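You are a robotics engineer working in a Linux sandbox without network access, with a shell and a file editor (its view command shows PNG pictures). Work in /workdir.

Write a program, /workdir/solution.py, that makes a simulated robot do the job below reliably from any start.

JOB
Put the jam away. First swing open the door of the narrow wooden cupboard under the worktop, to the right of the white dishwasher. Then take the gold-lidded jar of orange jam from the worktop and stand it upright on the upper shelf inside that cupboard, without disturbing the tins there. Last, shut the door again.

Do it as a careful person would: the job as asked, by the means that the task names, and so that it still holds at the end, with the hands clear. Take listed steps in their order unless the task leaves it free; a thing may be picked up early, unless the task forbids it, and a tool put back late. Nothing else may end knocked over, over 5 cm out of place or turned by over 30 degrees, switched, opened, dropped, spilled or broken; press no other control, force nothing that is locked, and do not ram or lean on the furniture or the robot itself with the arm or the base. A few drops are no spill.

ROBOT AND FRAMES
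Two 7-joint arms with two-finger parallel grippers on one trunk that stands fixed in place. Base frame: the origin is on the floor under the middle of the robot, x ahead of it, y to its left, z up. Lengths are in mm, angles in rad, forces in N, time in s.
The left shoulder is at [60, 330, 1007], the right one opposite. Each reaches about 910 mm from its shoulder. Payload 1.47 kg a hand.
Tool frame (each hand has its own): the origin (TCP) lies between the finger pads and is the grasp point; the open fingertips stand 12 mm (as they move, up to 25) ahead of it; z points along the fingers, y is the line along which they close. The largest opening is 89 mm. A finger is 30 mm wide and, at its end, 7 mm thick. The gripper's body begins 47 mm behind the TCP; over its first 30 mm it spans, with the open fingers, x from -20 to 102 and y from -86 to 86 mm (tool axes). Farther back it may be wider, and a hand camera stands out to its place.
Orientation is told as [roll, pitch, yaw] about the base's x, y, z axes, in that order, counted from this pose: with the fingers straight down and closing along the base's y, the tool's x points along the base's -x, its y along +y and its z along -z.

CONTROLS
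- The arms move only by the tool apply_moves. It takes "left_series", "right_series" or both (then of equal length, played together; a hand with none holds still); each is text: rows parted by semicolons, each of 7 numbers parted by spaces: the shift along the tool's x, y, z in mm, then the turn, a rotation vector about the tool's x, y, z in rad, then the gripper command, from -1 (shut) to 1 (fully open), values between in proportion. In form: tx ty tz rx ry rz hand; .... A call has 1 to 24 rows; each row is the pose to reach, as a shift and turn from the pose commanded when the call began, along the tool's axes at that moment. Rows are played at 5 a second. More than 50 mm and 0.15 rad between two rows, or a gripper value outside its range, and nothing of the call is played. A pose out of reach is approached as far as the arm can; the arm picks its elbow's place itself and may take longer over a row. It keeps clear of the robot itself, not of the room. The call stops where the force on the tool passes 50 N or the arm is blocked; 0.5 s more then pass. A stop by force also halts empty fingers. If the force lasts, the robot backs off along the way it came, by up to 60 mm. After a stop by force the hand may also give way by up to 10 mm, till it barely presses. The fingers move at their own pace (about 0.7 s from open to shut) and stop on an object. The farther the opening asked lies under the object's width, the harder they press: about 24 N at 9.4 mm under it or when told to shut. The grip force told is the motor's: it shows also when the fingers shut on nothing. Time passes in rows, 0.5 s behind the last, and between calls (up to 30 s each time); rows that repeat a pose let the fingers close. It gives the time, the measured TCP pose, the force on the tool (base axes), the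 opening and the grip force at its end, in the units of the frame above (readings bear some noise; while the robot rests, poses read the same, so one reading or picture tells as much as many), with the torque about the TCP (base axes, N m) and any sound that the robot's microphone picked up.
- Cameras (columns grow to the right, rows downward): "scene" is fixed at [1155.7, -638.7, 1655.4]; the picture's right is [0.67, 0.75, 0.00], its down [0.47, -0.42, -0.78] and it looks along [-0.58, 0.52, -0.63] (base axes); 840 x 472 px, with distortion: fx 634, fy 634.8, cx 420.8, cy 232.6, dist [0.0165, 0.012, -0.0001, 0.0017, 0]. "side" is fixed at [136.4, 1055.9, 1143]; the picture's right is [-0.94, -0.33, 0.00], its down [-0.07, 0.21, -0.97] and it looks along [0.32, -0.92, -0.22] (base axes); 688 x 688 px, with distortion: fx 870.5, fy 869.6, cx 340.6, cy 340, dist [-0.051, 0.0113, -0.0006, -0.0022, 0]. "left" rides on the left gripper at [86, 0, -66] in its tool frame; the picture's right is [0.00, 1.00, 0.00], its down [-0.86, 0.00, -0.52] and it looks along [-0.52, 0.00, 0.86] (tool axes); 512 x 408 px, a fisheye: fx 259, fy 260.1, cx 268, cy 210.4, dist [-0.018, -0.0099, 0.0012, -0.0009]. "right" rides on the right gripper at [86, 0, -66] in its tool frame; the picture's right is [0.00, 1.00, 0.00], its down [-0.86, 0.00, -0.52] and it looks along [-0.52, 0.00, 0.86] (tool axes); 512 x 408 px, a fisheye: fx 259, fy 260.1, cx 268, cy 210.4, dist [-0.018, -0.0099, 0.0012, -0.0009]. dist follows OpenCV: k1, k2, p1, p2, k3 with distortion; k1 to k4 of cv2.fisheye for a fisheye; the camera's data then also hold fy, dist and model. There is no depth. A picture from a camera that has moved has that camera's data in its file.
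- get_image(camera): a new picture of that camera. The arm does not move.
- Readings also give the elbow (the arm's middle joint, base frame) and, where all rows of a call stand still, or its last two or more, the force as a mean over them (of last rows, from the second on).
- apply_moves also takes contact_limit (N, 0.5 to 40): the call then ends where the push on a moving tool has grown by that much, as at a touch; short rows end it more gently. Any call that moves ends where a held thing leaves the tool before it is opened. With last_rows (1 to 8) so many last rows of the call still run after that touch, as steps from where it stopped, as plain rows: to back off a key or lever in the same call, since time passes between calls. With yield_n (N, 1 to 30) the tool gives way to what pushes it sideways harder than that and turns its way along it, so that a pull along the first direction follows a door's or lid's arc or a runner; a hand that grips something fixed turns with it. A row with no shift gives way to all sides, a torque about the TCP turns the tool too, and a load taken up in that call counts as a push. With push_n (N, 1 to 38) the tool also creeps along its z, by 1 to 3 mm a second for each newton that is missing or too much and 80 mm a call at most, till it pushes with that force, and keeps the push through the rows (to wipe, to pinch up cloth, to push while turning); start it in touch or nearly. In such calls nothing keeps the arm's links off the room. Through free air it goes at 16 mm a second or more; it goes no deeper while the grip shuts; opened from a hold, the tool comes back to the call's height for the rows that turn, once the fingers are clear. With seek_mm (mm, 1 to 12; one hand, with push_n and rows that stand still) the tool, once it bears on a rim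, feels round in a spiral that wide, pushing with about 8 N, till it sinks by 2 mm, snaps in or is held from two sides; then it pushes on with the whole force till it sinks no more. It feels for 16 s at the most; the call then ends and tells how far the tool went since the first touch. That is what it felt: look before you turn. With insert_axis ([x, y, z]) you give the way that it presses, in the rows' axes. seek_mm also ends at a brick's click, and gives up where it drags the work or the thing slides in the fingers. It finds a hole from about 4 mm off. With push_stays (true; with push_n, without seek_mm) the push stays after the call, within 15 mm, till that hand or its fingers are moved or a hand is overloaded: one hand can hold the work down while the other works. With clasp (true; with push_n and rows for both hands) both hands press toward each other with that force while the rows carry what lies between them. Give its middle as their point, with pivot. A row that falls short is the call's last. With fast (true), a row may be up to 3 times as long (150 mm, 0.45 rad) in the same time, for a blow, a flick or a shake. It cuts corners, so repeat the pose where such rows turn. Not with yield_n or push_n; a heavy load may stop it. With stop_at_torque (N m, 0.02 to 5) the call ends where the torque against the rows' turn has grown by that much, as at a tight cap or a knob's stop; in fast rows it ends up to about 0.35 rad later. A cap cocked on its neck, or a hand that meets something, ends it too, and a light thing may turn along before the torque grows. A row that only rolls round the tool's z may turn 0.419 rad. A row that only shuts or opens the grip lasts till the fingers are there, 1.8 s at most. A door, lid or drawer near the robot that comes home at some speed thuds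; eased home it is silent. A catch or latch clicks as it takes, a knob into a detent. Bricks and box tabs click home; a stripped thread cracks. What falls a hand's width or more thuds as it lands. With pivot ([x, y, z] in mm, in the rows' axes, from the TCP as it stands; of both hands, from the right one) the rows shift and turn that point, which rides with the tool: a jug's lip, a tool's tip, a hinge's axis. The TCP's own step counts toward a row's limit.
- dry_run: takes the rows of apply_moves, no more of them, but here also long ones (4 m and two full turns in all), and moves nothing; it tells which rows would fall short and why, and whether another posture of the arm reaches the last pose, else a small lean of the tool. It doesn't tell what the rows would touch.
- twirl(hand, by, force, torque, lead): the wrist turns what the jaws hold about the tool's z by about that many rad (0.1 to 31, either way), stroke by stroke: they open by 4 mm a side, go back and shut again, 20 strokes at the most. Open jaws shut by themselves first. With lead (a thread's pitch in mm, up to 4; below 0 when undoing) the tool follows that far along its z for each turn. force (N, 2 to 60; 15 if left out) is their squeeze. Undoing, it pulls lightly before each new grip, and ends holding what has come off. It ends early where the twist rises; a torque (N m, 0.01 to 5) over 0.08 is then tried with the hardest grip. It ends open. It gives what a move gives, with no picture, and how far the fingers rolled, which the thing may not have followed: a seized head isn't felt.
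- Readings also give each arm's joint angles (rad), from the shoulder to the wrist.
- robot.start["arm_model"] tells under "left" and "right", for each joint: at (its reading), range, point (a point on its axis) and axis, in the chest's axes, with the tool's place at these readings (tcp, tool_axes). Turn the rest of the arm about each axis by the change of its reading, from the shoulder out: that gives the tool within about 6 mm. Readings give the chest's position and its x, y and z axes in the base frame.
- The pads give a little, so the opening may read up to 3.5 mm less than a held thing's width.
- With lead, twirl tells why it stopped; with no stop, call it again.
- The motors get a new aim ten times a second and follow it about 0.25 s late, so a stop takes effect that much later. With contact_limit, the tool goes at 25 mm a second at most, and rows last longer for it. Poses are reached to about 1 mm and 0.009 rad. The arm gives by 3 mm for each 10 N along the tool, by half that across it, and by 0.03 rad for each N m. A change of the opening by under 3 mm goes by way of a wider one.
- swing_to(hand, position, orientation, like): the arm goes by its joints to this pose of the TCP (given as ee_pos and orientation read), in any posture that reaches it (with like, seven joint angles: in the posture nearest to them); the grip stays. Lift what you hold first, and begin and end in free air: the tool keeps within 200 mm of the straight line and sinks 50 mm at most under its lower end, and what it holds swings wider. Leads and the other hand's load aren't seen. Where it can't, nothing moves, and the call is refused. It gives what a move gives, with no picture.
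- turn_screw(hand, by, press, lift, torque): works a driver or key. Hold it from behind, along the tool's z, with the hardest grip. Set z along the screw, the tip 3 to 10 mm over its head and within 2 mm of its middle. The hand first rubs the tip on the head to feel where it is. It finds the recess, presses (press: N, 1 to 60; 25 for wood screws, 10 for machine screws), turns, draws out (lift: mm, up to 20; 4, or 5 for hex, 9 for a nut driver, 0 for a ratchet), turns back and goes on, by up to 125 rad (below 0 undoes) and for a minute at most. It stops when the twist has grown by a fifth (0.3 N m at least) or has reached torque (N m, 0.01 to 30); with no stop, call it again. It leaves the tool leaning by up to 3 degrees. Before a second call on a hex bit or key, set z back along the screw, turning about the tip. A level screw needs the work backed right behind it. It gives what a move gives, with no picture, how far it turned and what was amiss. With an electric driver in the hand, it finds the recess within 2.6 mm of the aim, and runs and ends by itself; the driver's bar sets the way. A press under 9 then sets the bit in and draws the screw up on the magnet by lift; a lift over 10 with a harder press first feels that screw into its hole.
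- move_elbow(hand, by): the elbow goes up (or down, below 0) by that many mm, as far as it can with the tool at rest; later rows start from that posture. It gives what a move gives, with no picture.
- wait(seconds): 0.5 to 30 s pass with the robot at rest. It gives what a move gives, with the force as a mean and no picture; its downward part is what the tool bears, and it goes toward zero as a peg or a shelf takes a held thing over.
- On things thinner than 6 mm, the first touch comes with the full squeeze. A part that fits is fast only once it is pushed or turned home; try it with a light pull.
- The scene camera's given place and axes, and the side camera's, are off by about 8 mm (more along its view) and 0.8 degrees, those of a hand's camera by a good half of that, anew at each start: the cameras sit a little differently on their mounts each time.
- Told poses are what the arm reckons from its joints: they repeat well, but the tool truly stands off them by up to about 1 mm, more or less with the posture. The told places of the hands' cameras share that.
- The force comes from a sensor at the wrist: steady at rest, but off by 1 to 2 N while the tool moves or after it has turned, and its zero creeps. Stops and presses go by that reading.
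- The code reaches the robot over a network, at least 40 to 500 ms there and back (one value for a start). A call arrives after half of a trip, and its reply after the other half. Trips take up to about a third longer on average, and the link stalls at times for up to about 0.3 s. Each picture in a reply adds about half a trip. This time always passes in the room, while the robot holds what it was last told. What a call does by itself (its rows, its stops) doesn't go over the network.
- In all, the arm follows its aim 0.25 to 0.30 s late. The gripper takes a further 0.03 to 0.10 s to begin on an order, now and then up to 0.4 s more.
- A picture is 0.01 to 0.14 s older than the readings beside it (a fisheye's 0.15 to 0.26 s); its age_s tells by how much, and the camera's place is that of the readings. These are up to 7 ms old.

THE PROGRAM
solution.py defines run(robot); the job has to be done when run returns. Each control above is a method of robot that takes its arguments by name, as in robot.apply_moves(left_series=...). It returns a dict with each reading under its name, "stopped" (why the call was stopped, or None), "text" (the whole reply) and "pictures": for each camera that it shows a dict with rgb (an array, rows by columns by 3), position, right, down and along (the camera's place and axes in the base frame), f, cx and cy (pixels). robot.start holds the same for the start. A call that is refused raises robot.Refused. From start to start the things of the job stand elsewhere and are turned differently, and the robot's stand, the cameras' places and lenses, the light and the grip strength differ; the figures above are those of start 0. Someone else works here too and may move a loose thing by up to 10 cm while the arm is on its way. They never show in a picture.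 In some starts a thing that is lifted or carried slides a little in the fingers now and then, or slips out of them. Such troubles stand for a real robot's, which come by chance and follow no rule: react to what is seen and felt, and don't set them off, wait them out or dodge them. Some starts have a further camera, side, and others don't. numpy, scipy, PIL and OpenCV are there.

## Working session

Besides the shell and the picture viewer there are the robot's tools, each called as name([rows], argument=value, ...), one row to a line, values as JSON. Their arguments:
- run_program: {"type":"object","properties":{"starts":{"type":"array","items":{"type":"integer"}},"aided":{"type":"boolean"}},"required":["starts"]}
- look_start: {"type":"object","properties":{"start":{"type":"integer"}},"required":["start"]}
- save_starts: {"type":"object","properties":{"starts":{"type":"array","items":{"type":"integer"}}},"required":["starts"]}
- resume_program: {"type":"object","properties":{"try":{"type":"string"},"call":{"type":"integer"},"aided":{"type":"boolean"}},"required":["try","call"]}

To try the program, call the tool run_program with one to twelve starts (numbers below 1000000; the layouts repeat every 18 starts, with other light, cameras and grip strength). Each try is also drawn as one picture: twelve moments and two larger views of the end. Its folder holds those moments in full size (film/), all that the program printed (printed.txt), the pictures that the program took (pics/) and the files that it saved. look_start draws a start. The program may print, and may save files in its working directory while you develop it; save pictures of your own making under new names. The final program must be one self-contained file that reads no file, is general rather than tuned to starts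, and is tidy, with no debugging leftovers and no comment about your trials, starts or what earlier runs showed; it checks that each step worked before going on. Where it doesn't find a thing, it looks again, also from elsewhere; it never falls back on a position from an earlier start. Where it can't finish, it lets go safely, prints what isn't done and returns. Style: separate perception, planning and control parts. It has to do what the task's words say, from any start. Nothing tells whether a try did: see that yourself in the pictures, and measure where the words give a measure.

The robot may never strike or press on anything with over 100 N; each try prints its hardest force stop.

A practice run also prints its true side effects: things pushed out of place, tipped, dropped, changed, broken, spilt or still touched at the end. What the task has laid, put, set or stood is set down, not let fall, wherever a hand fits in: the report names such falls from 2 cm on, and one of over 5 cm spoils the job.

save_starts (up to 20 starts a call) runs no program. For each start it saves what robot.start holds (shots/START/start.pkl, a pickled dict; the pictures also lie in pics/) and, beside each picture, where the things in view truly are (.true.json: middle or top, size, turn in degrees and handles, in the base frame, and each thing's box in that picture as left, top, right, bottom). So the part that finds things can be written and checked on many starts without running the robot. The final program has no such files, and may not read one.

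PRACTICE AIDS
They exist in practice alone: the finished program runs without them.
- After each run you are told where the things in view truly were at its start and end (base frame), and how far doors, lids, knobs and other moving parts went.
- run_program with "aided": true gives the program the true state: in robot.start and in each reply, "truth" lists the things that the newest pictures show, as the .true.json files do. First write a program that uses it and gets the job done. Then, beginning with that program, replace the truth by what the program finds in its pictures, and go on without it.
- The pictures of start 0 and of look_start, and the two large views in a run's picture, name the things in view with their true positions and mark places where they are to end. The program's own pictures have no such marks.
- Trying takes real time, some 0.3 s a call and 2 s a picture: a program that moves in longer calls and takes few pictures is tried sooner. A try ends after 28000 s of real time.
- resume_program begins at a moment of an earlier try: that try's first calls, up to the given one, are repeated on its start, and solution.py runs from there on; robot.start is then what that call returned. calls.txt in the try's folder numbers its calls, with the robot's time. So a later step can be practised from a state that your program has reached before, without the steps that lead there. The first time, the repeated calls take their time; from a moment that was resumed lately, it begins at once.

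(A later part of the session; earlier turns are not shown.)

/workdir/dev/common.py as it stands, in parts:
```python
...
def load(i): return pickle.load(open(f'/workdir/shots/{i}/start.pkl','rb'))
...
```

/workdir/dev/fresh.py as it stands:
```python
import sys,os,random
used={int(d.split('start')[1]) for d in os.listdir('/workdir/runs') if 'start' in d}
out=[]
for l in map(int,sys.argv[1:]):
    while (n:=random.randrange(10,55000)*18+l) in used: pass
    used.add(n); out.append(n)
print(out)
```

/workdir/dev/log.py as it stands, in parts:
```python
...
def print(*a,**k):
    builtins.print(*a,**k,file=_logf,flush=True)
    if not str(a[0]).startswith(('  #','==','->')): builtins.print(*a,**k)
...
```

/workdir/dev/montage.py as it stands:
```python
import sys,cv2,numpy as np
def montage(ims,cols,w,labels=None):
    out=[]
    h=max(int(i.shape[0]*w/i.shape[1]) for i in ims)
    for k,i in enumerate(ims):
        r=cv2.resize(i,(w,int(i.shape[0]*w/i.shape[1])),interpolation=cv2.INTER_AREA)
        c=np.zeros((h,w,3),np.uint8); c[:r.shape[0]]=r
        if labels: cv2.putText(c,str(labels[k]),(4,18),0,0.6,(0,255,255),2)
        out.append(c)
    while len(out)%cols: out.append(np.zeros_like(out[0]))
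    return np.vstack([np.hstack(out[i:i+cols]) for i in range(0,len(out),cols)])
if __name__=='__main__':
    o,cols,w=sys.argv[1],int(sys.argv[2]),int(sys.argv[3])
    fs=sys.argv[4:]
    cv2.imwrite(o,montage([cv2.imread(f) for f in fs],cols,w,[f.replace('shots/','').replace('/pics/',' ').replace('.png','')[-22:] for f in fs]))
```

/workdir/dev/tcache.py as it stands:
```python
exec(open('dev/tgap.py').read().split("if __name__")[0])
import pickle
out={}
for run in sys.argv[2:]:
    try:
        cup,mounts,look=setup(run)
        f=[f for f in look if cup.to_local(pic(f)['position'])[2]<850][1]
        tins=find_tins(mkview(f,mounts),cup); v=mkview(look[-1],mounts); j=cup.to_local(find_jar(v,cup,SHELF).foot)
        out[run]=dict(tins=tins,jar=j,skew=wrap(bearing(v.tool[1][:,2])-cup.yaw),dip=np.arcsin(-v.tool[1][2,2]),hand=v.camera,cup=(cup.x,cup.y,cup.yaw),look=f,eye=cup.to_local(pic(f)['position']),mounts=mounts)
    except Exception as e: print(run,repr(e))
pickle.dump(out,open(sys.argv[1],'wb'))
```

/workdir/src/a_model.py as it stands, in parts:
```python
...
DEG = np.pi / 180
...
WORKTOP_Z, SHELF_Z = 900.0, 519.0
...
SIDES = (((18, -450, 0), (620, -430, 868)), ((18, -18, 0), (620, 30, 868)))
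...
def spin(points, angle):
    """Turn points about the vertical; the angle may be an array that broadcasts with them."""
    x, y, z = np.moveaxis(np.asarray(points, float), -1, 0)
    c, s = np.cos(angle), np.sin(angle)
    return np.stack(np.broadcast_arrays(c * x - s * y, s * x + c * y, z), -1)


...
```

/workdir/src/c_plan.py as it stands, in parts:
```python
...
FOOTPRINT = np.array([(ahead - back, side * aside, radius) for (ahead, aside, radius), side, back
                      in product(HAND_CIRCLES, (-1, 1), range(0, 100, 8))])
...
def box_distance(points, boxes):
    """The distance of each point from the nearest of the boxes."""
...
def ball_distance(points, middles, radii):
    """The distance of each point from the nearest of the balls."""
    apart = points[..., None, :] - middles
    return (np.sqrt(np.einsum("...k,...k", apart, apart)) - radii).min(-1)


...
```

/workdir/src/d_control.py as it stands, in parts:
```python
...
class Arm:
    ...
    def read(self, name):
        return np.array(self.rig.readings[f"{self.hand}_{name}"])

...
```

run_program(starts=[682757,481877,384515,760823,382913,408257,857761,196027,267741,203607,847721,424577])

```text
start 682757: the program ran to its end; ended at 294 s after 126 calls; force stops 0; side effects: none; picture: runs/024_start682757/film.png
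truly, at the start (base frame, mm): end cupboard door middle [513.0, -87.0, 509.0], turned to 0.0 degrees (shut 0.0, open 108.0); apricot jam jar middle [627.0, -233.0, 951.0], turned 156.0 degrees; lid middle [627.0, -233.0, 999.0], turned 156.0 degrees
truly, at the end (base frame, mm): end cupboard door middle [513.0, -87.0, 509.0], turned to -0.0 degrees (shut 0.0, open 108.0); apricot jam jar middle [486.0, -217.0, 570.0], turned 160.0 degrees
truly, parts that move: end cupboard door turns from 0 (shut) to 108 (open) degrees: 0 at the start, 0 to 95.3 on the way, -0 at the end; kettle switch turns from 0 (shut) to 14 (open) degrees: 0 at the start, 0 to 0 on the way, 0 at the end; dishwasher start button slides from 0 (shut) to 2 (open) mm: -0 at the start, -0 to -0 on the way, -0 at the end; kettle lid turns from 0 (shut) to 82 (open) degrees: -0 at the start, -0 to -0 on the way, -0 at the end
Done: the jar stands on the upper shelf and the door is shut.

start 481877: the program ran to its end; ended at 285 s after 139 calls; force stops 0; side effects: none; picture: runs/024_start481877/film.png
truly, at the start (base frame, mm): end cupboard door middle [513.0, -87.0, 509.0], turned to 0.0 degrees (shut 0.0, open 108.0); apricot jam jar middle [627.0, -233.0, 951.0], turned 156.0 degrees; lid middle [627.0, -233.0, 999.0], turned 156.0 degrees
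truly, at the end (base frame, mm): end cupboard door middle [513.0, -87.0, 509.0], turned to -0.0 degrees (shut 0.0, open 108.0); apricot jam jar middle [474.0, -231.0, 570.0], turned 136.0 degrees
truly, parts that move: end cupboard door turns from 0 (shut) to 108 (open) degrees: 0 at the start, 0 to 95.2 on the way, -0 at the end; kettle switch turns from 0 (shut) to 14 (open) degrees: 0 at the start, 0 to 0 on the way, 0 at the end; dishwasher start button slides from 0 (shut) to 2 (open) mm: -0 at the start, -0 to -0 on the way, -0 at the end; kettle lid turns from 0 (shut) to 82 (open) degrees: -0 at the start, -0 to -0 on the way, -0 at the end
Backing off: the jar is 26 mm from its place between the fingers.
Done: the jar stands on the upper shelf and the door is shut.

start 384515: the program ran to its end; ended at 262 s after 124 calls; force stops 0; side effects: none; picture: runs/024_start384515/film.png
truly, at the start (base frame, mm): end cupboard door middle [513.0, -87.0, 509.0], turned to 0.0 degrees (shut 0.0, open 108.0); apricot jam jar middle [627.0, -233.0, 951.0], turned 156.0 degrees; lid middle [627.0, -233.0, 999.0], turned 156.0 degrees
truly, at the end (base frame, mm): end cupboard door middle [513.0, -87.0, 509.0], turned to 0.0 degrees (shut 0.0, open 108.0); apricot jam jar middle [473.0, -230.0, 570.0], turned 147.0 degrees
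truly, parts that move: end cupboard door turns from 0 (shut) to 108 (open) degrees: 0 at the start, 0 to 95.5 on the way, 0 at the end; kettle switch turns from 0 (shut) to 14 (open) degrees: 0 at the start, 0 to 0 on the way, 0 at the end; dishwasher start button slides from 0 (shut) to 2 (open) mm: -0 at the start, -0 to -0 on the way, -0 at the end; kettle lid turns from 0 (shut) to 82 (open) degrees: -0 at the start, -0 to -0 on the way, -0 at the end
Done: the jar stands on the upper shelf and the door is shut.

start 760823: the program ran to its end; ended at 285 s after 122 calls; force stops 0; side effects: none; picture: runs/024_start760823/film.png
truly, at the start (base frame, mm): end cupboard door middle [513.0, -87.0, 509.0], turned to 0.0 degrees (shut 0.0, open 108.0); apricot jam jar middle [627.0, -233.0, 951.0], turned 156.0 degrees; lid middle [627.0, -233.0, 999.0], turned 156.0 degrees
truly, at the end (base frame, mm): end cupboard door middle [513.0, -87.0, 509.0], turned to 0.0 degrees (shut 0.0, open 108.0); apricot jam jar middle [473.0, -230.0, 570.0], turned 146.0 degrees
truly, parts that move: end cupboard door turns from 0 (shut) to 108 (open) degrees: 0 at the start, 0 to 95.6 on the way, 0 at the end; kettle switch turns from 0 (shut) to 14 (open) degrees: 0 at the start, 0 to 0 on the way, 0 at the end; dishwasher start button slides from 0 (shut) to 2 (open) mm: -0 at the start, -0 to -0 on the way, -0 at the end; kettle lid turns from 0 (shut) to 82 (open) degrees: -0 at the start, -0 to -0 on the way, -0 at the end
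Done: the jar stands on the upper shelf and the door is shut.

start 382913: the program ran to its end; ended at 259 s after 128 calls; force stops 0; side effects: none; picture: runs/024_start382913/film.png
truly, at the start (base frame, mm): end cupboard door middle [513.0, -87.0, 509.0], turned to 0.0 degrees (shut 0.0, open 108.0); apricot jam jar middle [627.0, -233.0, 951.0], turned 156.0 degrees; lid middle [627.0, -233.0, 999.0], turned 156.0 degrees
truly, at the end (base frame, mm): end cupboard door middle [513.0, -87.0, 509.0], turned to 0.0 degrees (shut 0.0, open 108.0); apricot jam jar middle [488.0, -217.0, 570.0], turned 150.0 degrees
truly, parts that move: end cupboard door turns from 0 (shut) to 108 (open) degrees: 0 at the start, 0 to 95.5 on the way, 0 at the end; kettle switch turns from 0 (shut) to 14 (open) degrees: 0 at the start, 0 to 0 on the way, 0 at the end; dishwasher start button slides from 0 (shut) to 2 (open) mm: -0 at the start, -0 to -0 on the way, -0 at the end; kettle lid turns from 0 (shut) to 82 (open) degrees: -0 at the start, -0 to -0 on the way, -0 at the end
Done: the jar stands on the upper shelf and the door is shut.

start 408257: the program ran to its end; ended at 312 s after 126 calls; force stops 0; side effects: none; picture: runs/024_start408257/film.png
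truly, at the start (base frame, mm): end cupboard door middle [513.0, -87.0, 509.0], turned to 0.0 degrees (shut 0.0, open 108.0); apricot jam jar middle [627.0, -233.0, 951.0], turned 156.0 degrees; lid middle [627.0, -233.0, 999.0], turned 156.0 degrees
truly, at the end (base frame, mm): end cupboard door middle [513.0, -87.0, 509.0], turned to 0.0 degrees (shut 0.0, open 108.0); apricot jam jar middle [486.0, -215.0, 570.0], turned 102.0 degrees
truly, parts that move: end cupboard door turns from 0 (shut) to 108 (open) degrees: 0 at the start, 0 to 95.6 on the way, 0 at the end; kettle switch turns from 0 (shut) to 14 (open) degrees: 0 at the start, 0 to 0 on the way, 0 at the end; dishwasher start button slides from 0 (shut) to 2 (open) mm: -0 at the start, -0 to -0 on the way, -0 at the end; kettle lid turns from 0 (shut) to 82 (open) degrees: -0 at the start, -0 to -0 on the way, -0 at the end
Done: the jar stands on the upper shelf and the door is shut.

start 857761: the program ran to its end; ended at 275 s after 124 calls; force stops 0; side effects: none; picture: runs/024_start857761/film.png
truly, at the start (base frame, mm): end cupboard door middle [654.0, -299.0, 509.0], turned to 0.0 degrees (shut 0.0, open 108.0); apricot jam jar middle [552.0, -478.0, 951.0], turned 89.0 degrees; lid middle [552.0, -478.0, 999.0], turned 89.0 degrees
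truly, at the end (base frame, mm): end cupboard door middle [654.0, -299.0, 509.0], turned to 0.0 degrees (shut 0.0, open 108.0); apricot jam jar middle [635.0, -421.0, 570.0], turned 121.0 degrees
truly, parts that move: end cupboard door turns from 0 (shut) to 108 (open) degrees: 0 at the start, 0 to 94.8 on the way, 0 at the end; dishwasher start button slides from 0 (shut) to 2 (open) mm: -0 at the start, -0 to -0 on the way, -0 at the end; kettle lid turns from 0 (shut) to 82 (open) degrees: -0 at the start, -0 to -0 on the way, -0 at the end; kettle switch turns from 0 (shut) to 14 (open) degrees: 0 at the start, 0 to 0 on the way, 0 at the end
Done: the jar stands on the upper shelf and the door is shut.

start 196027: the program ran to its end; ended at 245 s after 118 calls; force stops 0; side effects: none; picture: runs/024_start196027/film.png
truly, at the start (base frame, mm): end cupboard door middle [654.0, -299.0, 509.0], turned to 0.0 degrees (shut 0.0, open 108.0); apricot jam jar middle [552.0, -478.0, 951.0], turned 89.0 degrees; lid middle [552.0, -478.0, 999.0], turned 89.0 degrees
truly, at the end (base frame, mm): end cupboard door middle [654.0, -299.0, 509.0], turned to 0.0 degrees (shut 0.0, open 108.0); apricot jam jar middle [636.0, -422.0, 570.0], turned 101.0 degrees
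truly, parts that move: end cupboard door turns from 0 (shut) to 108 (open) degrees: 0 at the start, 0 to 95.3 on the way, 0 at the end; dishwasher start button slides from 0 (shut) to 2 (open) mm: -0 at the start, -0 to -0 on the way, -0 at the end; kettle switch turns from 0 (shut) to 14 (open) degrees: 0 at the start, 0 to 0 on the way, 0 at the end; kettle lid turns from 0 (shut) to 82 (open) degrees: -0 at the start, -0 to -0 on the way, -0 at the end
Done: the jar stands on the upper shelf and the door is shut.

start 267741: the program ran to its end; ended at 276 s after 118 calls; force stops 0; side effects: none; picture: runs/024_start267741/film.png
truly, at the start (base frame, mm): end cupboard door middle [624.0, 1.0, 509.0], turned to 0.0 degrees (shut 0.0, open 108.0); apricot jam jar middle [630.0, -136.0, 951.0], turned -108.0 degrees; lid middle [630.0, -136.0, 999.0], turned -108.0 degrees
truly, at the end (base frame, mm): end cupboard door middle [624.0, 1.0, 509.0], turned to -0.0 degrees (shut 0.0, open 108.0); apricot jam jar middle [713.0, -105.0, 570.0], turned -105.0 degrees
truly, parts that move: end cupboard door turns from 0 (shut) to 108 (open) degrees: 0 at the start, 0 to 95.4 on the way, -0 at the end; light switch rocker turns from -7 (shut) to 7 (open) degrees: 7 at the start, 7 to 7 on the way, 7 at the end; dishwasher start button slides from 0 (shut) to 2 (open) mm: -0 at the start, -0 to -0 on the way, -0 at the end; kettle switch turns from 0 (shut) to 14 (open) degrees: 0 at the start, 0 to 0 on the way, 0 at the end
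Done: the jar stands on the upper shelf and the door is shut.

start 203607: the program ran to its end; ended at 302 s after 126 calls; force stops 0; side effects: none; picture: runs/024_start203607/film.png
truly, at the start (base frame, mm): end cupboard door middle [624.0, 1.0, 509.0], turned to 0.0 degrees (shut 0.0, open 108.0); apricot jam jar middle [630.0, -136.0, 951.0], turned -108.0 degrees; lid middle [630.0, -136.0, 999.0], turned -108.0 degrees
truly, at the end (base frame, mm): end cupboard door middle [624.0, 1.0, 509.0], turned to 0.0 degrees (shut 0.0, open 108.0); apricot jam jar middle [710.0, -104.0, 570.0], turned -106.0 degrees
truly, parts that move: end cupboard door turns from 0 (shut) to 108 (open) degrees: 0 at the start, 0 to 95.6 on the way, 0 at the end; dishwasher start button slides from 0 (shut) to 2 (open) mm: -0 at the start, -0 to -0 on the way, -0 at the end; kettle switch turns from 0 (shut) to 14 (open) degrees: 0 at the start, 0 to 0 on the way, 0 at the end
Done: the jar stands on the upper shelf and the door is shut.

start 847721: the program ran to its end; ended at 266 s after 119 calls; force stops 0; side effects: none; picture: runs/024_start847721/film.png
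truly, at the start (base frame, mm): end cupboard door middle [624.0, 1.0, 509.0], turned to 0.0 degrees (shut 0.0, open 108.0); apricot jam jar middle [633.0, 6.0, 951.0], turned -75.0 degrees; lid middle [633.0, 6.0, 999.0], turned -75.0 degrees
truly, at the end (base frame, mm): end cupboard door middle [624.0, 1.0, 509.0], turned to -0.0 degrees (shut 0.0, open 108.0); apricot jam jar middle [713.0, -104.0, 570.0], turned -84.0 degrees
truly, parts that move: end cupboard door turns from 0 (shut) to 108 (open) degrees: 0 at the start, 0 to 95.4 on the way, -0 at the end; light switch rocker turns from -7 (shut) to 7 (open) degrees: 7 at the start, 7 to 7 on the way, 7 at the end; dishwasher start button slides from 0 (shut) to 2 (open) mm: -0 at the start, -0 to -0 on the way, -0 at the end; kettle switch turns from 0 (shut) to 14 (open) degrees: 0 at the start, 0 to 0 on the way, 0 at the end
Done: the jar stands on the upper shelf and the door is shut.

start 424577: the program ran to its end; ended at 272 s after 121 calls; force stops 0; side effects: none; picture: runs/024_start424577/film.png
truly, at the start (base frame, mm): end cupboard door middle [624.0, 1.0, 509.0], turned to 0.0 degrees (shut 0.0, open 108.0); apricot jam jar middle [633.0, 6.0, 951.0], turned -75.0 degrees; lid middle [633.0, 6.0, 999.0], turned -75.0 degrees
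truly, at the end (base frame, mm): end cupboard door middle [624.0, 1.0, 509.0], turned to -0.0 degrees (shut 0.0, open 108.0); apricot jam jar middle [707.0, -99.0, 570.0], turned -82.0 degrees
truly, parts that move: end cupboard door turns from 0 (shut) to 108 (open) degrees: 0 at the start, 0 to 95.4 on the way, -0 at the end; dishwasher start button slides from 0 (shut) to 2 (open) mm: -0 at the start, -0 to -0 on the way, -0 at the end; kettle switch turns from 0 (shut) to 14 (open) degrees: 0 at the start, 0 to 0 on the way, 0 at the end
Done: the jar stands on the upper shelf and the door is shut.
```

```bash
cd /workdir && export OMP_NUM_THREADS=1; python3 dev/tins3.py runs/024*; python3 dev/tcache.py /tmp/c3.pkl runs/024*; cat > dev/tgaps.py <<'E'
exec(open('dev/replay.py').read())
import pickle
for run,d in pickle.load(open(sys.argv[1],'rb')).items():
    m=spin(FOOTPRINT*[1,1,0],d['skew'])+[*d['jar'][:2],SHELF_Z]
    print(int(run.split('start')[1])%18,run[14:],d['hand'],d['jar'][:2].round(),round(d['skew']/DEG),round(d['dip']/DEG),'tin %.0f side %.0f'%(ball_distance(d['tins'],m,FOOTPRINT[:,2]).min(),(box_distance(m,SIDES)-FOOTPRINT[:,2]).min()))
E
python3 dev/tgaps.py /tmp/c3.pkl; ls runs/024_start481877/pics/*.png | xargs -n1 basename | tr '\n' ' '
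```

```text
0 50 024_start196027 7 0 -324
0 73 024_start203607 9 0 -329
0 28 024_start267741 9 0 -332
0 54 024_start382913 17 0 -334
0 70 024_start384515 17 -15 -322
0 50 024_start408257 17 0 -333
0 47 024_start424577 11 0 -324
0 59 024_start481877 17 -15 -323
0 53 024_start682757 17 0 -336
0 79 024_start760823 17 -15 -324
0 43 024_start847721 11 0 -331
0 69 024_start857761 7 0 -324
12 runs; fewest patches [28, 43, 47, 50, 50]
tight: [('196027', 7, 0, 0), ('203607', 9, 0, 0), ('267741', 9, 0, 0), ('382913', 17, 0, 0), ('384515', 17, -15, 0), ('408257', 17, 0, 0), ('424577', 11, 0, 0), ('481877', 17, -15, 0), ('682757', 17, 0, 0), ('760823', 17, -15, 0), ('847721', 11, 0, 0), ('857761', 7, 0, 0)]
7 196027 right [  84. -323.] 0 30 tin 21 side 21
9 203607 right [  97. -328.] 0 30 tin 17 side 16
9 267741 right [ 100. -331.] 0 30 tin 19 side 13
17 382913 right [  85. -335.] 0 30 tin 13 side 9
17 384515 right [  84. -354.] -15 30 tin 12 side 8
17 408257 right [  81. -334.] 0 30 tin 17 side 10
11 424577 right [  99. -323.] 0 30 tin 17 side 21
17 481877 left [  84. -355.] -15 30 tin 11 side 7
17 682757 right [  83. -334.] 0 30 tin 14 side 10
17 760823 right [  84. -355.] -15 30 tin 13 side 7
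11 847721 right [ 100. -329.] 0 30 tin 19 side 15
7 857761 right [  83. -325.] 0 30 tin 19 side 20
000_left.png 000_right.png 000_scene.png 000_side.png 009_right.png 011_right.png 014_right.png 028_right.png 037_left.png 051_left.png 058_left.png 065_left.png 072_left.png 075_left.png 077_left.png 082_left.png 095_left.png 101_left.png 103_left.png 106_left.png 110_left.png 121_left.png 129_left.png 137_left.png 149_left.png 157_right.png 171_right.png 
```

View /tmp/m.png

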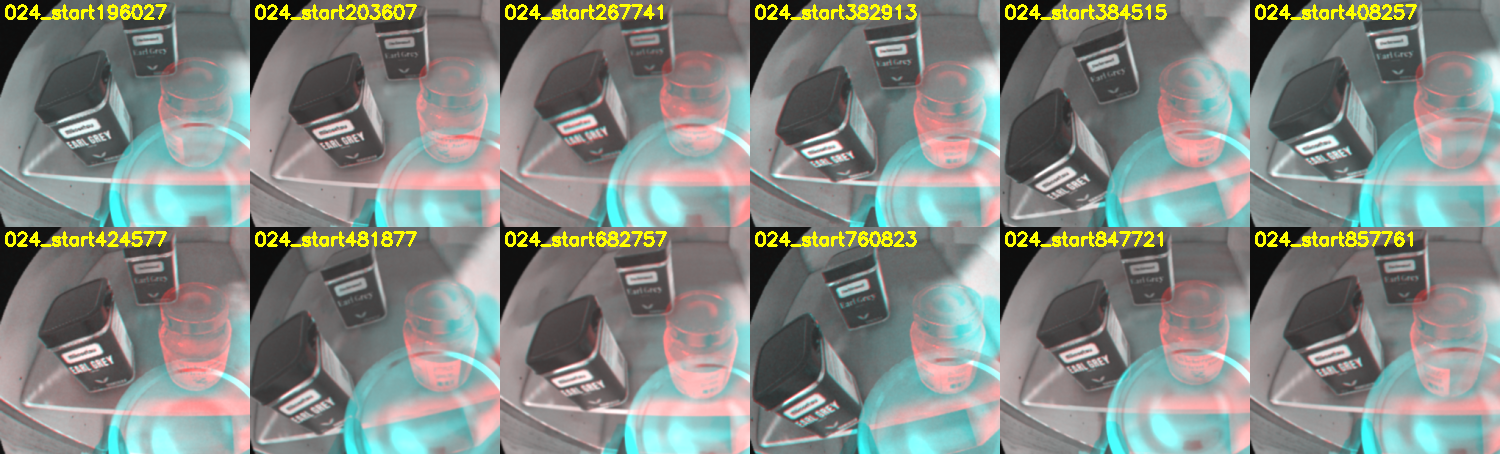

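```bash
cd /workdir && r=runs/024_start481877/pics; python3 dev/montage.py /tmp/m.png 4 380 $r/077_left.png $r/082_left.png $r/095_left.png $r/110_left.png; sed -n 62,85p runs/024_start481877/calls.txt | tr '\n' ';'
```

```text
62 135.0 s apply_moves;63 135.0 s get_image;64 135.8 s apply_moves;65 136.7 s apply_moves;66 138.2 s apply_moves;67 139.0 s apply_moves;68 142.2 s apply_moves;69 143.0 s apply_moves;70 146.1 s swing_to;71 147.5 s swing_to;72 147.5 s dry_run;73 148.5 s apply_moves;74 148.5 s get_image;75 150.7 s apply_moves;76 155.8 s swing_to;77 157.0 s swing_to;78 157.1 s dry_run;79 157.1 s get_image;80 162.1 s apply_moves;81 162.1 s get_image;82 166.2 s apply_moves;83 166.2 s get_image;84 170.8 s apply_moves;85 172.5 s apply_moves;
```

View /tmp/m.png

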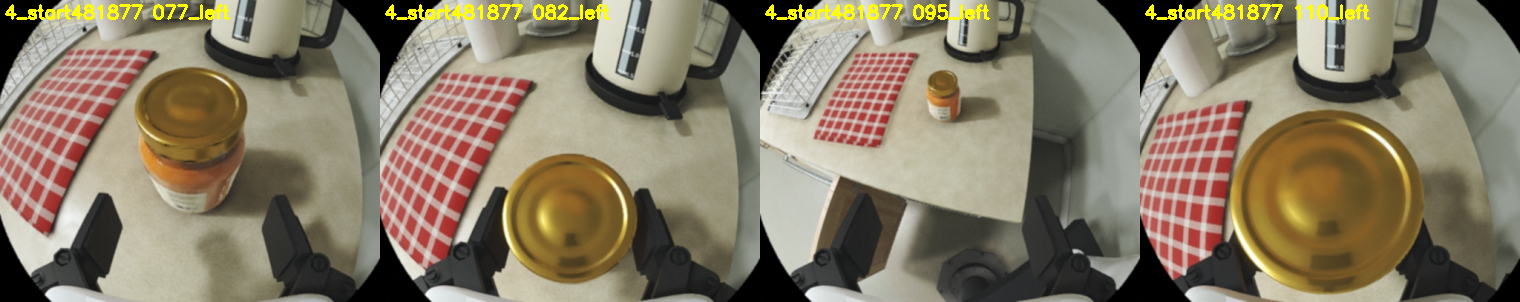

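```bash
cd /workdir && python3 dev/fresh.py 0 1 2 3 4 5 6 8 10 12 13 14; python3 dev/fresh.py 15 16 17 0 4 7 12 2 10 17 5 14; md5sum solution.py
```

```text
[541764, 374167, 906248, 178725, 134572, 986585, 750192, 264734, 735868, 841926, 701977, 870494]
[841731, 841912, 469151, 825786, 891256, 538207, 869538, 403598, 866836, 930797, 517865, 172328]
e1ac71bfc46fa4b1e2d48ebcf579fe74  solution.py
```

run_program(starts=[541764,374167,906248,178725,134572,986585,750192,264734,735868,841926,701977,870494])

```text
start 541764: the program ran to its end; ended at 324 s after 123 calls; force stops 0; side effects: none; picture: runs/025_start541764/film.png
truly, at the start (base frame, mm): end cupboard door middle [674.0, 51.0, 509.0], turned to 0.0 degrees (shut 0.0, open 108.0); apricot jam jar middle [821.0, -144.0, 951.0], turned 13.0 degrees
truly, at the end (base frame, mm): end cupboard door middle [674.0, 51.0, 509.0], turned to 0.0 degrees (shut 0.0, open 108.0); apricot jam jar middle [761.0, -65.0, 570.0], turned 11.0 degrees
truly, parts that move: end cupboard door turns from 0 (shut) to 108 (open) degrees: 0 at the start, 0 to 94.9 on the way, 0 at the end; dishwasher start button slides from 0 (shut) to 2 (open) mm: -0 at the start, -0 to -0 on the way, -0 at the end; kettle switch turns from 0 (shut) to 14 (open) degrees: 0 at the start, 0 to 0 on the way, 0 at the end; kettle lid turns from 0 (shut) to 82 (open) degrees: -0 at the start, -0 to -0 on the way, -0 at the end
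Done: the jar stands on the upper shelf and the door is shut.

start 374167: the program ran to its end; ended at 260 s after 112 calls; force stops 0; side effects: none; picture: runs/025_start374167/film.png
truly, at the start (base frame, mm): end cupboard door middle [624.0, 1.0, 509.0], turned to 0.0 degrees (shut 0.0, open 108.0); apricot jam jar middle [682.0, -51.0, 951.0], turned -57.0 degrees; lid middle [682.0, -51.0, 999.0], turned -57.0 degrees; dishwasher start button middle [607.0, 290.0, 771.0], slid to -0.0 (shut 0.0, open 2.0)
truly, at the end (base frame, mm): end cupboard door middle [624.0, 1.0, 509.0], turned to -0.0 degrees (shut 0.0, open 108.0); apricot jam jar middle [710.0, -89.0, 570.0], turned -50.0 degrees; top end cupboard shelf top [912.0, 2.0, 519.0], turned -90.0 degrees
truly, parts that move: end cupboard door turns from 0 (shut) to 108 (open) degrees: 0 at the start, 0 to 95.5 on the way, -0 at the end; dishwasher start button slides from 0 (shut) to 2 (open) mm: -0 at the start, -0 to -0 on the way, -0 at the end; kettle switch turns from 0 (shut) to 14 (open) degrees: 0 at the start, 0 to 0 on the way, 0 at the end; kettle lid turns from 0 (shut) to 82 (open) degrees: -0 at the start, -0 to -0 on the way, -0 at the end
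Done: the jar stands on the upper shelf and the door is shut.

start 906248: the program ran to its end; ended at 267 s after 117 calls; force stops 0; side effects: none; picture: runs/025_start906248/film.png
truly, at the start (base frame, mm): end cupboard door middle [624.0, 1.0, 509.0], turned to 0.0 degrees (shut 0.0, open 108.0); apricot jam jar middle [775.0, 30.0, 951.0], turned -119.0 degrees; lid middle [775.0, 30.0, 999.0], turned -119.0 degrees
truly, at the end (base frame, mm): end cupboard door middle [624.0, 1.0, 509.0], turned to 0.0 degrees (shut 0.0, open 108.0); apricot jam jar middle [697.0, -109.0, 570.0], turned -135.0 degrees
truly, parts that move: end cupboard door turns from 0 (shut) to 108 (open) degrees: 0 at the start, 0 to 95.5 on the way, 0 at the end; dishwasher start button slides from 0 (shut) to 2 (open) mm: -0 at the start, -0 to -0 on the way, -0 at the end; kettle switch turns from 0 (shut) to 14 (open) degrees: 0 at the start, 0 to 0 on the way, 0 at the end; kettle lid turns from 0 (shut) to 82 (open) degrees: -0 at the start, -0 to -0 on the way, -0 at the end
Done: the jar stands on the upper shelf and the door is shut.

start 178725: the program ran to its end; ended at 343 s after 139 calls; force stops 0; side effects: none; picture: runs/025_start178725/film.png
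truly, at the start (base frame, mm): end cupboard door middle [624.0, 1.0, 509.0], turned to 0.0 degrees (shut 0.0, open 108.0); apricot jam jar middle [656.0, -187.0, 951.0], turned 93.0 degrees; lid middle [656.0, -187.0, 999.0], turned 93.0 degrees
truly, at the end (base frame, mm): end cupboard door middle [624.0, 1.0, 509.0], turned to 0.0 degrees (shut 0.0, open 108.0); apricot jam jar middle [710.0, -34.0, 570.0], turned 72.0 degrees; top end cupboard shelf top [912.0, 2.0, 519.0], turned -90.0 degrees
truly, parts that move: end cupboard door turns from 0 (shut) to 108 (open) degrees: 0 at the start, 0 to 95.1 on the way, 0 at the end; light switch rocker turns from -7 (shut) to 7 (open) degrees: 7 at the start, 7 to 7 on the way, 7 at the end; dishwasher start button slides from 0 (shut) to 2 (open) mm: -0 at the start, -0 to -0 on the way, -0 at the end; kettle switch turns from 0 (shut) to 14 (open) degrees: 0 at the start, 0 to 0 on the way, 0 at the end
Backing off: the right arm stopped: what it holds slipped, and the fingers closed to 61 mm.
Done: the jar stands on the upper shelf and the door is shut.

start 134572: the program ran to its end; ended at 441 s after 169 calls; force stops 0; side effects: none; picture: runs/025_start134572/film.png
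truly, at the start (base frame, mm): end cupboard door middle [513.0, -87.0, 509.0], turned to 0.0 degrees (shut 0.0, open 108.0); apricot jam jar middle [632.0, -199.0, 951.0], turned -107.0 degrees; lid middle [632.0, -199.0, 999.0], turned -107.0 degrees
truly, at the end (base frame, mm): end cupboard door middle [513.0, -87.0, 509.0], turned to 0.0 degrees (shut 0.0, open 108.0); apricot jam jar middle [491.0, -213.0, 570.0], turned -117.0 degrees
truly, parts that move: end cupboard door turns from 0 (shut) to 108 (open) degrees: 0 at the start, 0 to 95.5 on the way, 0 at the end; kettle switch turns from 0 (shut) to 14 (open) degrees: 0 at the start, 0 to 0 on the way, 0 at the end; dishwasher start button slides from 0 (shut) to 2 (open) mm: -0 at the start, -0 to -0 on the way, -0 at the end; kettle lid turns from 0 (shut) to 82 (open) degrees: -0 at the start, -0 to -0 on the way, -0 at the end
Backing off: the jar is 37 mm from its place between the fingers.
Backing off: the right arm stopped: what it holds slipped, and the fingers closed to 61 mm.
Done: the jar stands on the upper shelf and the door is shut.

start 986585: the program ran to its end; ended at 275 s after 116 calls; force stops 0; side effects: none; picture: runs/025_start986585/film.png
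truly, at the start (base frame, mm): end cupboard door middle [513.0, -87.0, 509.0], turned to 0.0 degrees (shut 0.0, open 108.0); apricot jam jar middle [631.0, -187.0, 951.0], turned -66.0 degrees; lid middle [631.0, -187.0, 999.0], turned -66.0 degrees
truly, at the end (base frame, mm): end cupboard door middle [513.0, -87.0, 509.0], turned to 0.0 degrees (shut 0.0, open 108.0); apricot jam jar middle [511.0, -213.0, 570.0], turned -59.0 degrees
truly, parts that move: end cupboard door turns from 0 (shut) to 108 (open) degrees: 0 at the start, 0 to 95.6 on the way, 0 at the end; kettle switch turns from 0 (shut) to 14 (open) degrees: 0 at the start, 0 to 0 on the way, 0 at the end; dishwasher start button slides from 0 (shut) to 2 (open) mm: -0 at the start, -0 to -0 on the way, -0 at the end; kettle lid turns from 0 (shut) to 82 (open) degrees: -0 at the start, -0 to -0 on the way, -0 at the end
Done: the jar stands on the upper shelf and the door is shut.

start 750192: the program ran to its end; ended at 291 s after 113 calls; force stops 0; side effects: none; picture: runs/025_start750192/film.png
truly, at the start (base frame, mm): end cupboard door middle [624.0, 1.0, 509.0], turned to 0.0 degrees (shut 0.0, open 108.0); apricot jam jar middle [719.0, -103.0, 951.0], turned -55.0 degrees; lid middle [719.0, -103.0, 999.0], turned -55.0 degrees
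truly, at the end (base frame, mm): end cupboard door middle [624.0, 1.0, 509.0], turned to 0.0 degrees (shut 0.0, open 108.0); apricot jam jar middle [710.0, -89.0, 570.0], turned -45.0 degrees; top end cupboard shelf top [912.0, 2.0, 519.0], turned -90.0 degrees
truly, parts that move: end cupboard door turns from 0 (shut) to 108 (open) degrees: 0 at the start, 0 to 95.3 on the way, 0 at the end; dishwasher start button slides from 0 (shut) to 2 (open) mm: -0 at the start, -0 to -0 on the way, -0 at the end; kettle switch turns from 0 (shut) to 14 (open) degrees: 0 at the start, 0 to 0 on the way, 0 at the end; kettle lid turns from 0 (shut) to 82 (open) degrees: -0 at the start, -0 to -0 on the way, -0 at the end
Done: the jar stands on the upper shelf and the door is shut.

start 264734: the program ran to its end; ended at 262 s after 116 calls; force stops 0; side effects: none; picture: runs/025_start264734/film.png
truly, at the start (base frame, mm): end cupboard door middle [513.0, -16.0, 509.0], turned to 0.0 degrees (shut 0.0, open 108.0); apricot jam jar middle [511.0, -239.0, 951.0], turned 2.0 degrees; lid middle [511.0, -239.0, 999.0], turned 2.0 degrees; kettle switch middle [704.0, -333.0, 938.0], turned to 0.0 degrees (shut 0.0, open 14.0)
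truly, at the end (base frame, mm): end cupboard door middle [513.0, -16.0, 509.0], turned to 0.0 degrees (shut 0.0, open 108.0); apricot jam jar middle [511.0, -140.0, 570.0], turned 19.0 degrees
truly, parts that move: end cupboard door turns from 0 (shut) to 108 (open) degrees: 0 at the start, 0 to 95.4 on the way, 0 at the end; kettle switch turns from 0 (shut) to 14 (open) degrees: 0 at the start, 0 to 0 on the way, 0 at the end; kettle lid turns from 0 (shut) to 82 (open) degrees: -0 at the start, -0 to -0 on the way, -0 at the end; dishwasher start button slides from 0 (shut) to 2 (open) mm: -0 at the start, -0 to -0 on the way, -0 at the end
Done: the jar stands on the upper shelf and the door is shut.

start 735868: the program ran to its end; ended at 263 s after 123 calls; force stops 0; side effects: none; picture: runs/025_start735868/film.png
truly, at the start (base frame, mm): end cupboard door middle [674.0, 51.0, 509.0], turned to 0.0 degrees (shut 0.0, open 108.0); apricot jam jar middle [777.0, -69.0, 951.0], turned -39.0 degrees; lid middle [777.0, -69.0, 999.0], turned -39.0 degrees
truly, at the end (base frame, mm): end cupboard door middle [674.0, 51.0, 509.0], turned to -0.0 degrees (shut 0.0, open 108.0); apricot jam jar middle [759.0, -39.0, 570.0], turned -34.0 degrees
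truly, parts that move: end cupboard door turns from 0 (shut) to 108 (open) degrees: 0 at the start, 0 to 95.5 on the way, -0 at the end; dishwasher start button slides from 0 (shut) to 2 (open) mm: -0 at the start, -0 to -0 on the way, -0 at the end; kettle switch turns from 0 (shut) to 14 (open) degrees: 0 at the start, 0 to 0 on the way, 0 at the end; kettle lid turns from 0 (shut) to 82 (open) degrees: -0 at the start, -0 to -0 on the way, -0 at the end
Done: the jar stands on the upper shelf and the door is shut.

start 841926: the program ran to its end; ended at 283 s after 114 calls; force stops 0; side effects: none; picture: runs/025_start841926/film.png
truly, at the start (base frame, mm): end cupboard door middle [654.0, -299.0, 509.0], turned to 0.0 degrees (shut 0.0, open 108.0); apricot jam jar middle [553.0, -416.0, 951.0], turned -13.0 degrees; lid middle [553.0, -416.0, 999.0], turned -13.0 degrees
truly, at the end (base frame, mm): end cupboard door middle [654.0, -299.0, 509.0], turned to 0.0 degrees (shut 0.0, open 108.0); apricot jam jar middle [690.0, -386.0, 570.0], turned -12.0 degrees
truly, parts that move: end cupboard door turns from 0 (shut) to 108 (open) degrees: 0 at the start, 0 to 95.1 on the way, 0 at the end; dishwasher start button slides from 0 (shut) to 2 (open) mm: -0 at the start, -0 to -0 on the way, -0 at the end; kettle switch turns from 0 (shut) to 14 (open) degrees: 0 at the start, 0 to 0 on the way, 0 at the end
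Done: the jar stands on the upper shelf and the door is shut.

start 701977: the program ran to its end; ended at 268 s after 114 calls; force stops 0; side effects: none; picture: runs/025_start701977/film.png
truly, at the start (base frame, mm): end cupboard door middle [724.0, 1.0, 509.0], turned to 0.0 degrees (shut 0.0, open 108.0); apricot jam jar middle [783.0, -115.0, 951.0], turned 106.0 degrees
truly, at the end (base frame, mm): end cupboard door middle [724.0, 1.0, 509.0], turned to -0.0 degrees (shut 0.0, open 108.0); apricot jam jar middle [799.0, -95.0, 570.0], turned 117.0 degrees
truly, parts that move: end cupboard door turns from 0 (shut) to 108 (open) degrees: 0 at the start, 0 to 95.1 on the way, -0 at the end; dishwasher start button slides from 0 (shut) to 2 (open) mm: -0 at the start, -0 to -0 on the way, -0 at the end; kettle switch turns from 0 (shut) to 14 (open) degrees: 0 at the start, 0 to 0 on the way, 0 at the end; kettle lid turns from 0 (shut) to 82 (open) degrees: -0 at the start, -0 to -0 on the way, -0 at the end
Done: the jar stands on the upper shelf and the door is shut.

start 870494: the program ran to its end; ended at 311 s after 118 calls; force stops 0; side effects: none; picture: runs/025_start870494/film.png
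truly, at the start (base frame, mm): end cupboard door middle [477.0, -122.0, 509.0], turned to 0.0 degrees (shut 0.0, open 108.0); apricot jam jar middle [457.0, -322.0, 951.0], turned -137.0 degrees; lid middle [457.0, -322.0, 999.0], turned -137.0 degrees; kettle switch middle [669.0, -439.0, 938.0], turned to 0.0 degrees (shut 0.0, open 14.0); kettle lid middle [774.0, -471.0, 1115.0], turned to -0.0 degrees (shut 0.0, open 82.0)
truly, at the end (base frame, mm): end cupboard door middle [477.0, -122.0, 509.0], turned to -0.0 degrees (shut 0.0, open 108.0); apricot jam jar middle [476.0, -249.0, 570.0], turned -112.0 degrees
truly, parts that move: end cupboard door turns from 0 (shut) to 108 (open) degrees: 0 at the start, 0 to 95.5 on the way, -0 at the end; kettle switch turns from 0 (shut) to 14 (open) degrees: 0 at the start, 0 to 0 on the way, 0 at the end; kettle lid turns from 0 (shut) to 82 (open) degrees: -0 at the start, -0 to -0 on the way, -0 at the end; dishwasher start button slides from 0 (shut) to 2 (open) mm: -0 at the start, -0 to -0 on the way, -0 at the end
Done: the jar stands on the upper shelf and the door is shut.
```

```bash
cd /workdir && export OMP_NUM_THREADS=1; python3 dev/tins3.py runs/025* | grep -v tight; python3 dev/tcache.py /tmp/c3.pkl runs/025*; python3 dev/tgaps.py /tmp/c3.pkl
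```

```text
0 57 025_start134572 4 -15 -299
0 20 025_start178725 3 -15 -226
0 11 025_start264734 8 -30 -242
0 26 025_start374167 1 -30 -241
0 45 025_start541764 0 -30 -266
0 38 025_start701977 13 -15 -290
0 12 025_start735868 10 -15 -280
0 16 025_start750192 6 -30 -243
0 7 025_start841926 12 -15 -226
0 11 025_start870494 14 -30 -241
0 36 025_start906248 2 -30 -269
0 39 025_start986585 5 -30 -241
12 runs; fewest patches [7, 11, 11, 12, 16]
4 134572 right [  84. -330.] -15 30 tin 36 side 32
3 178725 right [  98. -258.] -15 20 tin 142 side 103
8 264734 left [  97. -314.] -30 30 tin 54 side 65
1 374167 right [  98. -314.] -30 30 tin 99 side 65
0 541764 right [  97. -340.] -30 30 tin 46 side 39
13 701977 right [  83. -319.] -15 30 tin 46 side 43
10 735868 right [  98. -314.] -15 30 tin 162 side 47
6 750192 right [  97. -315.] -30 30 tin 105 side 64
12 841926 right [  99. -260.] -15 30 tin 52 side 101
14 870494 left [  98. -314.] -30 30 tin 150 side 65
2 906248 right [  84. -334.] -30 30 tin 47 side 44
5 986585 left [  97. -315.] -30 30 tin 58 side 64
```

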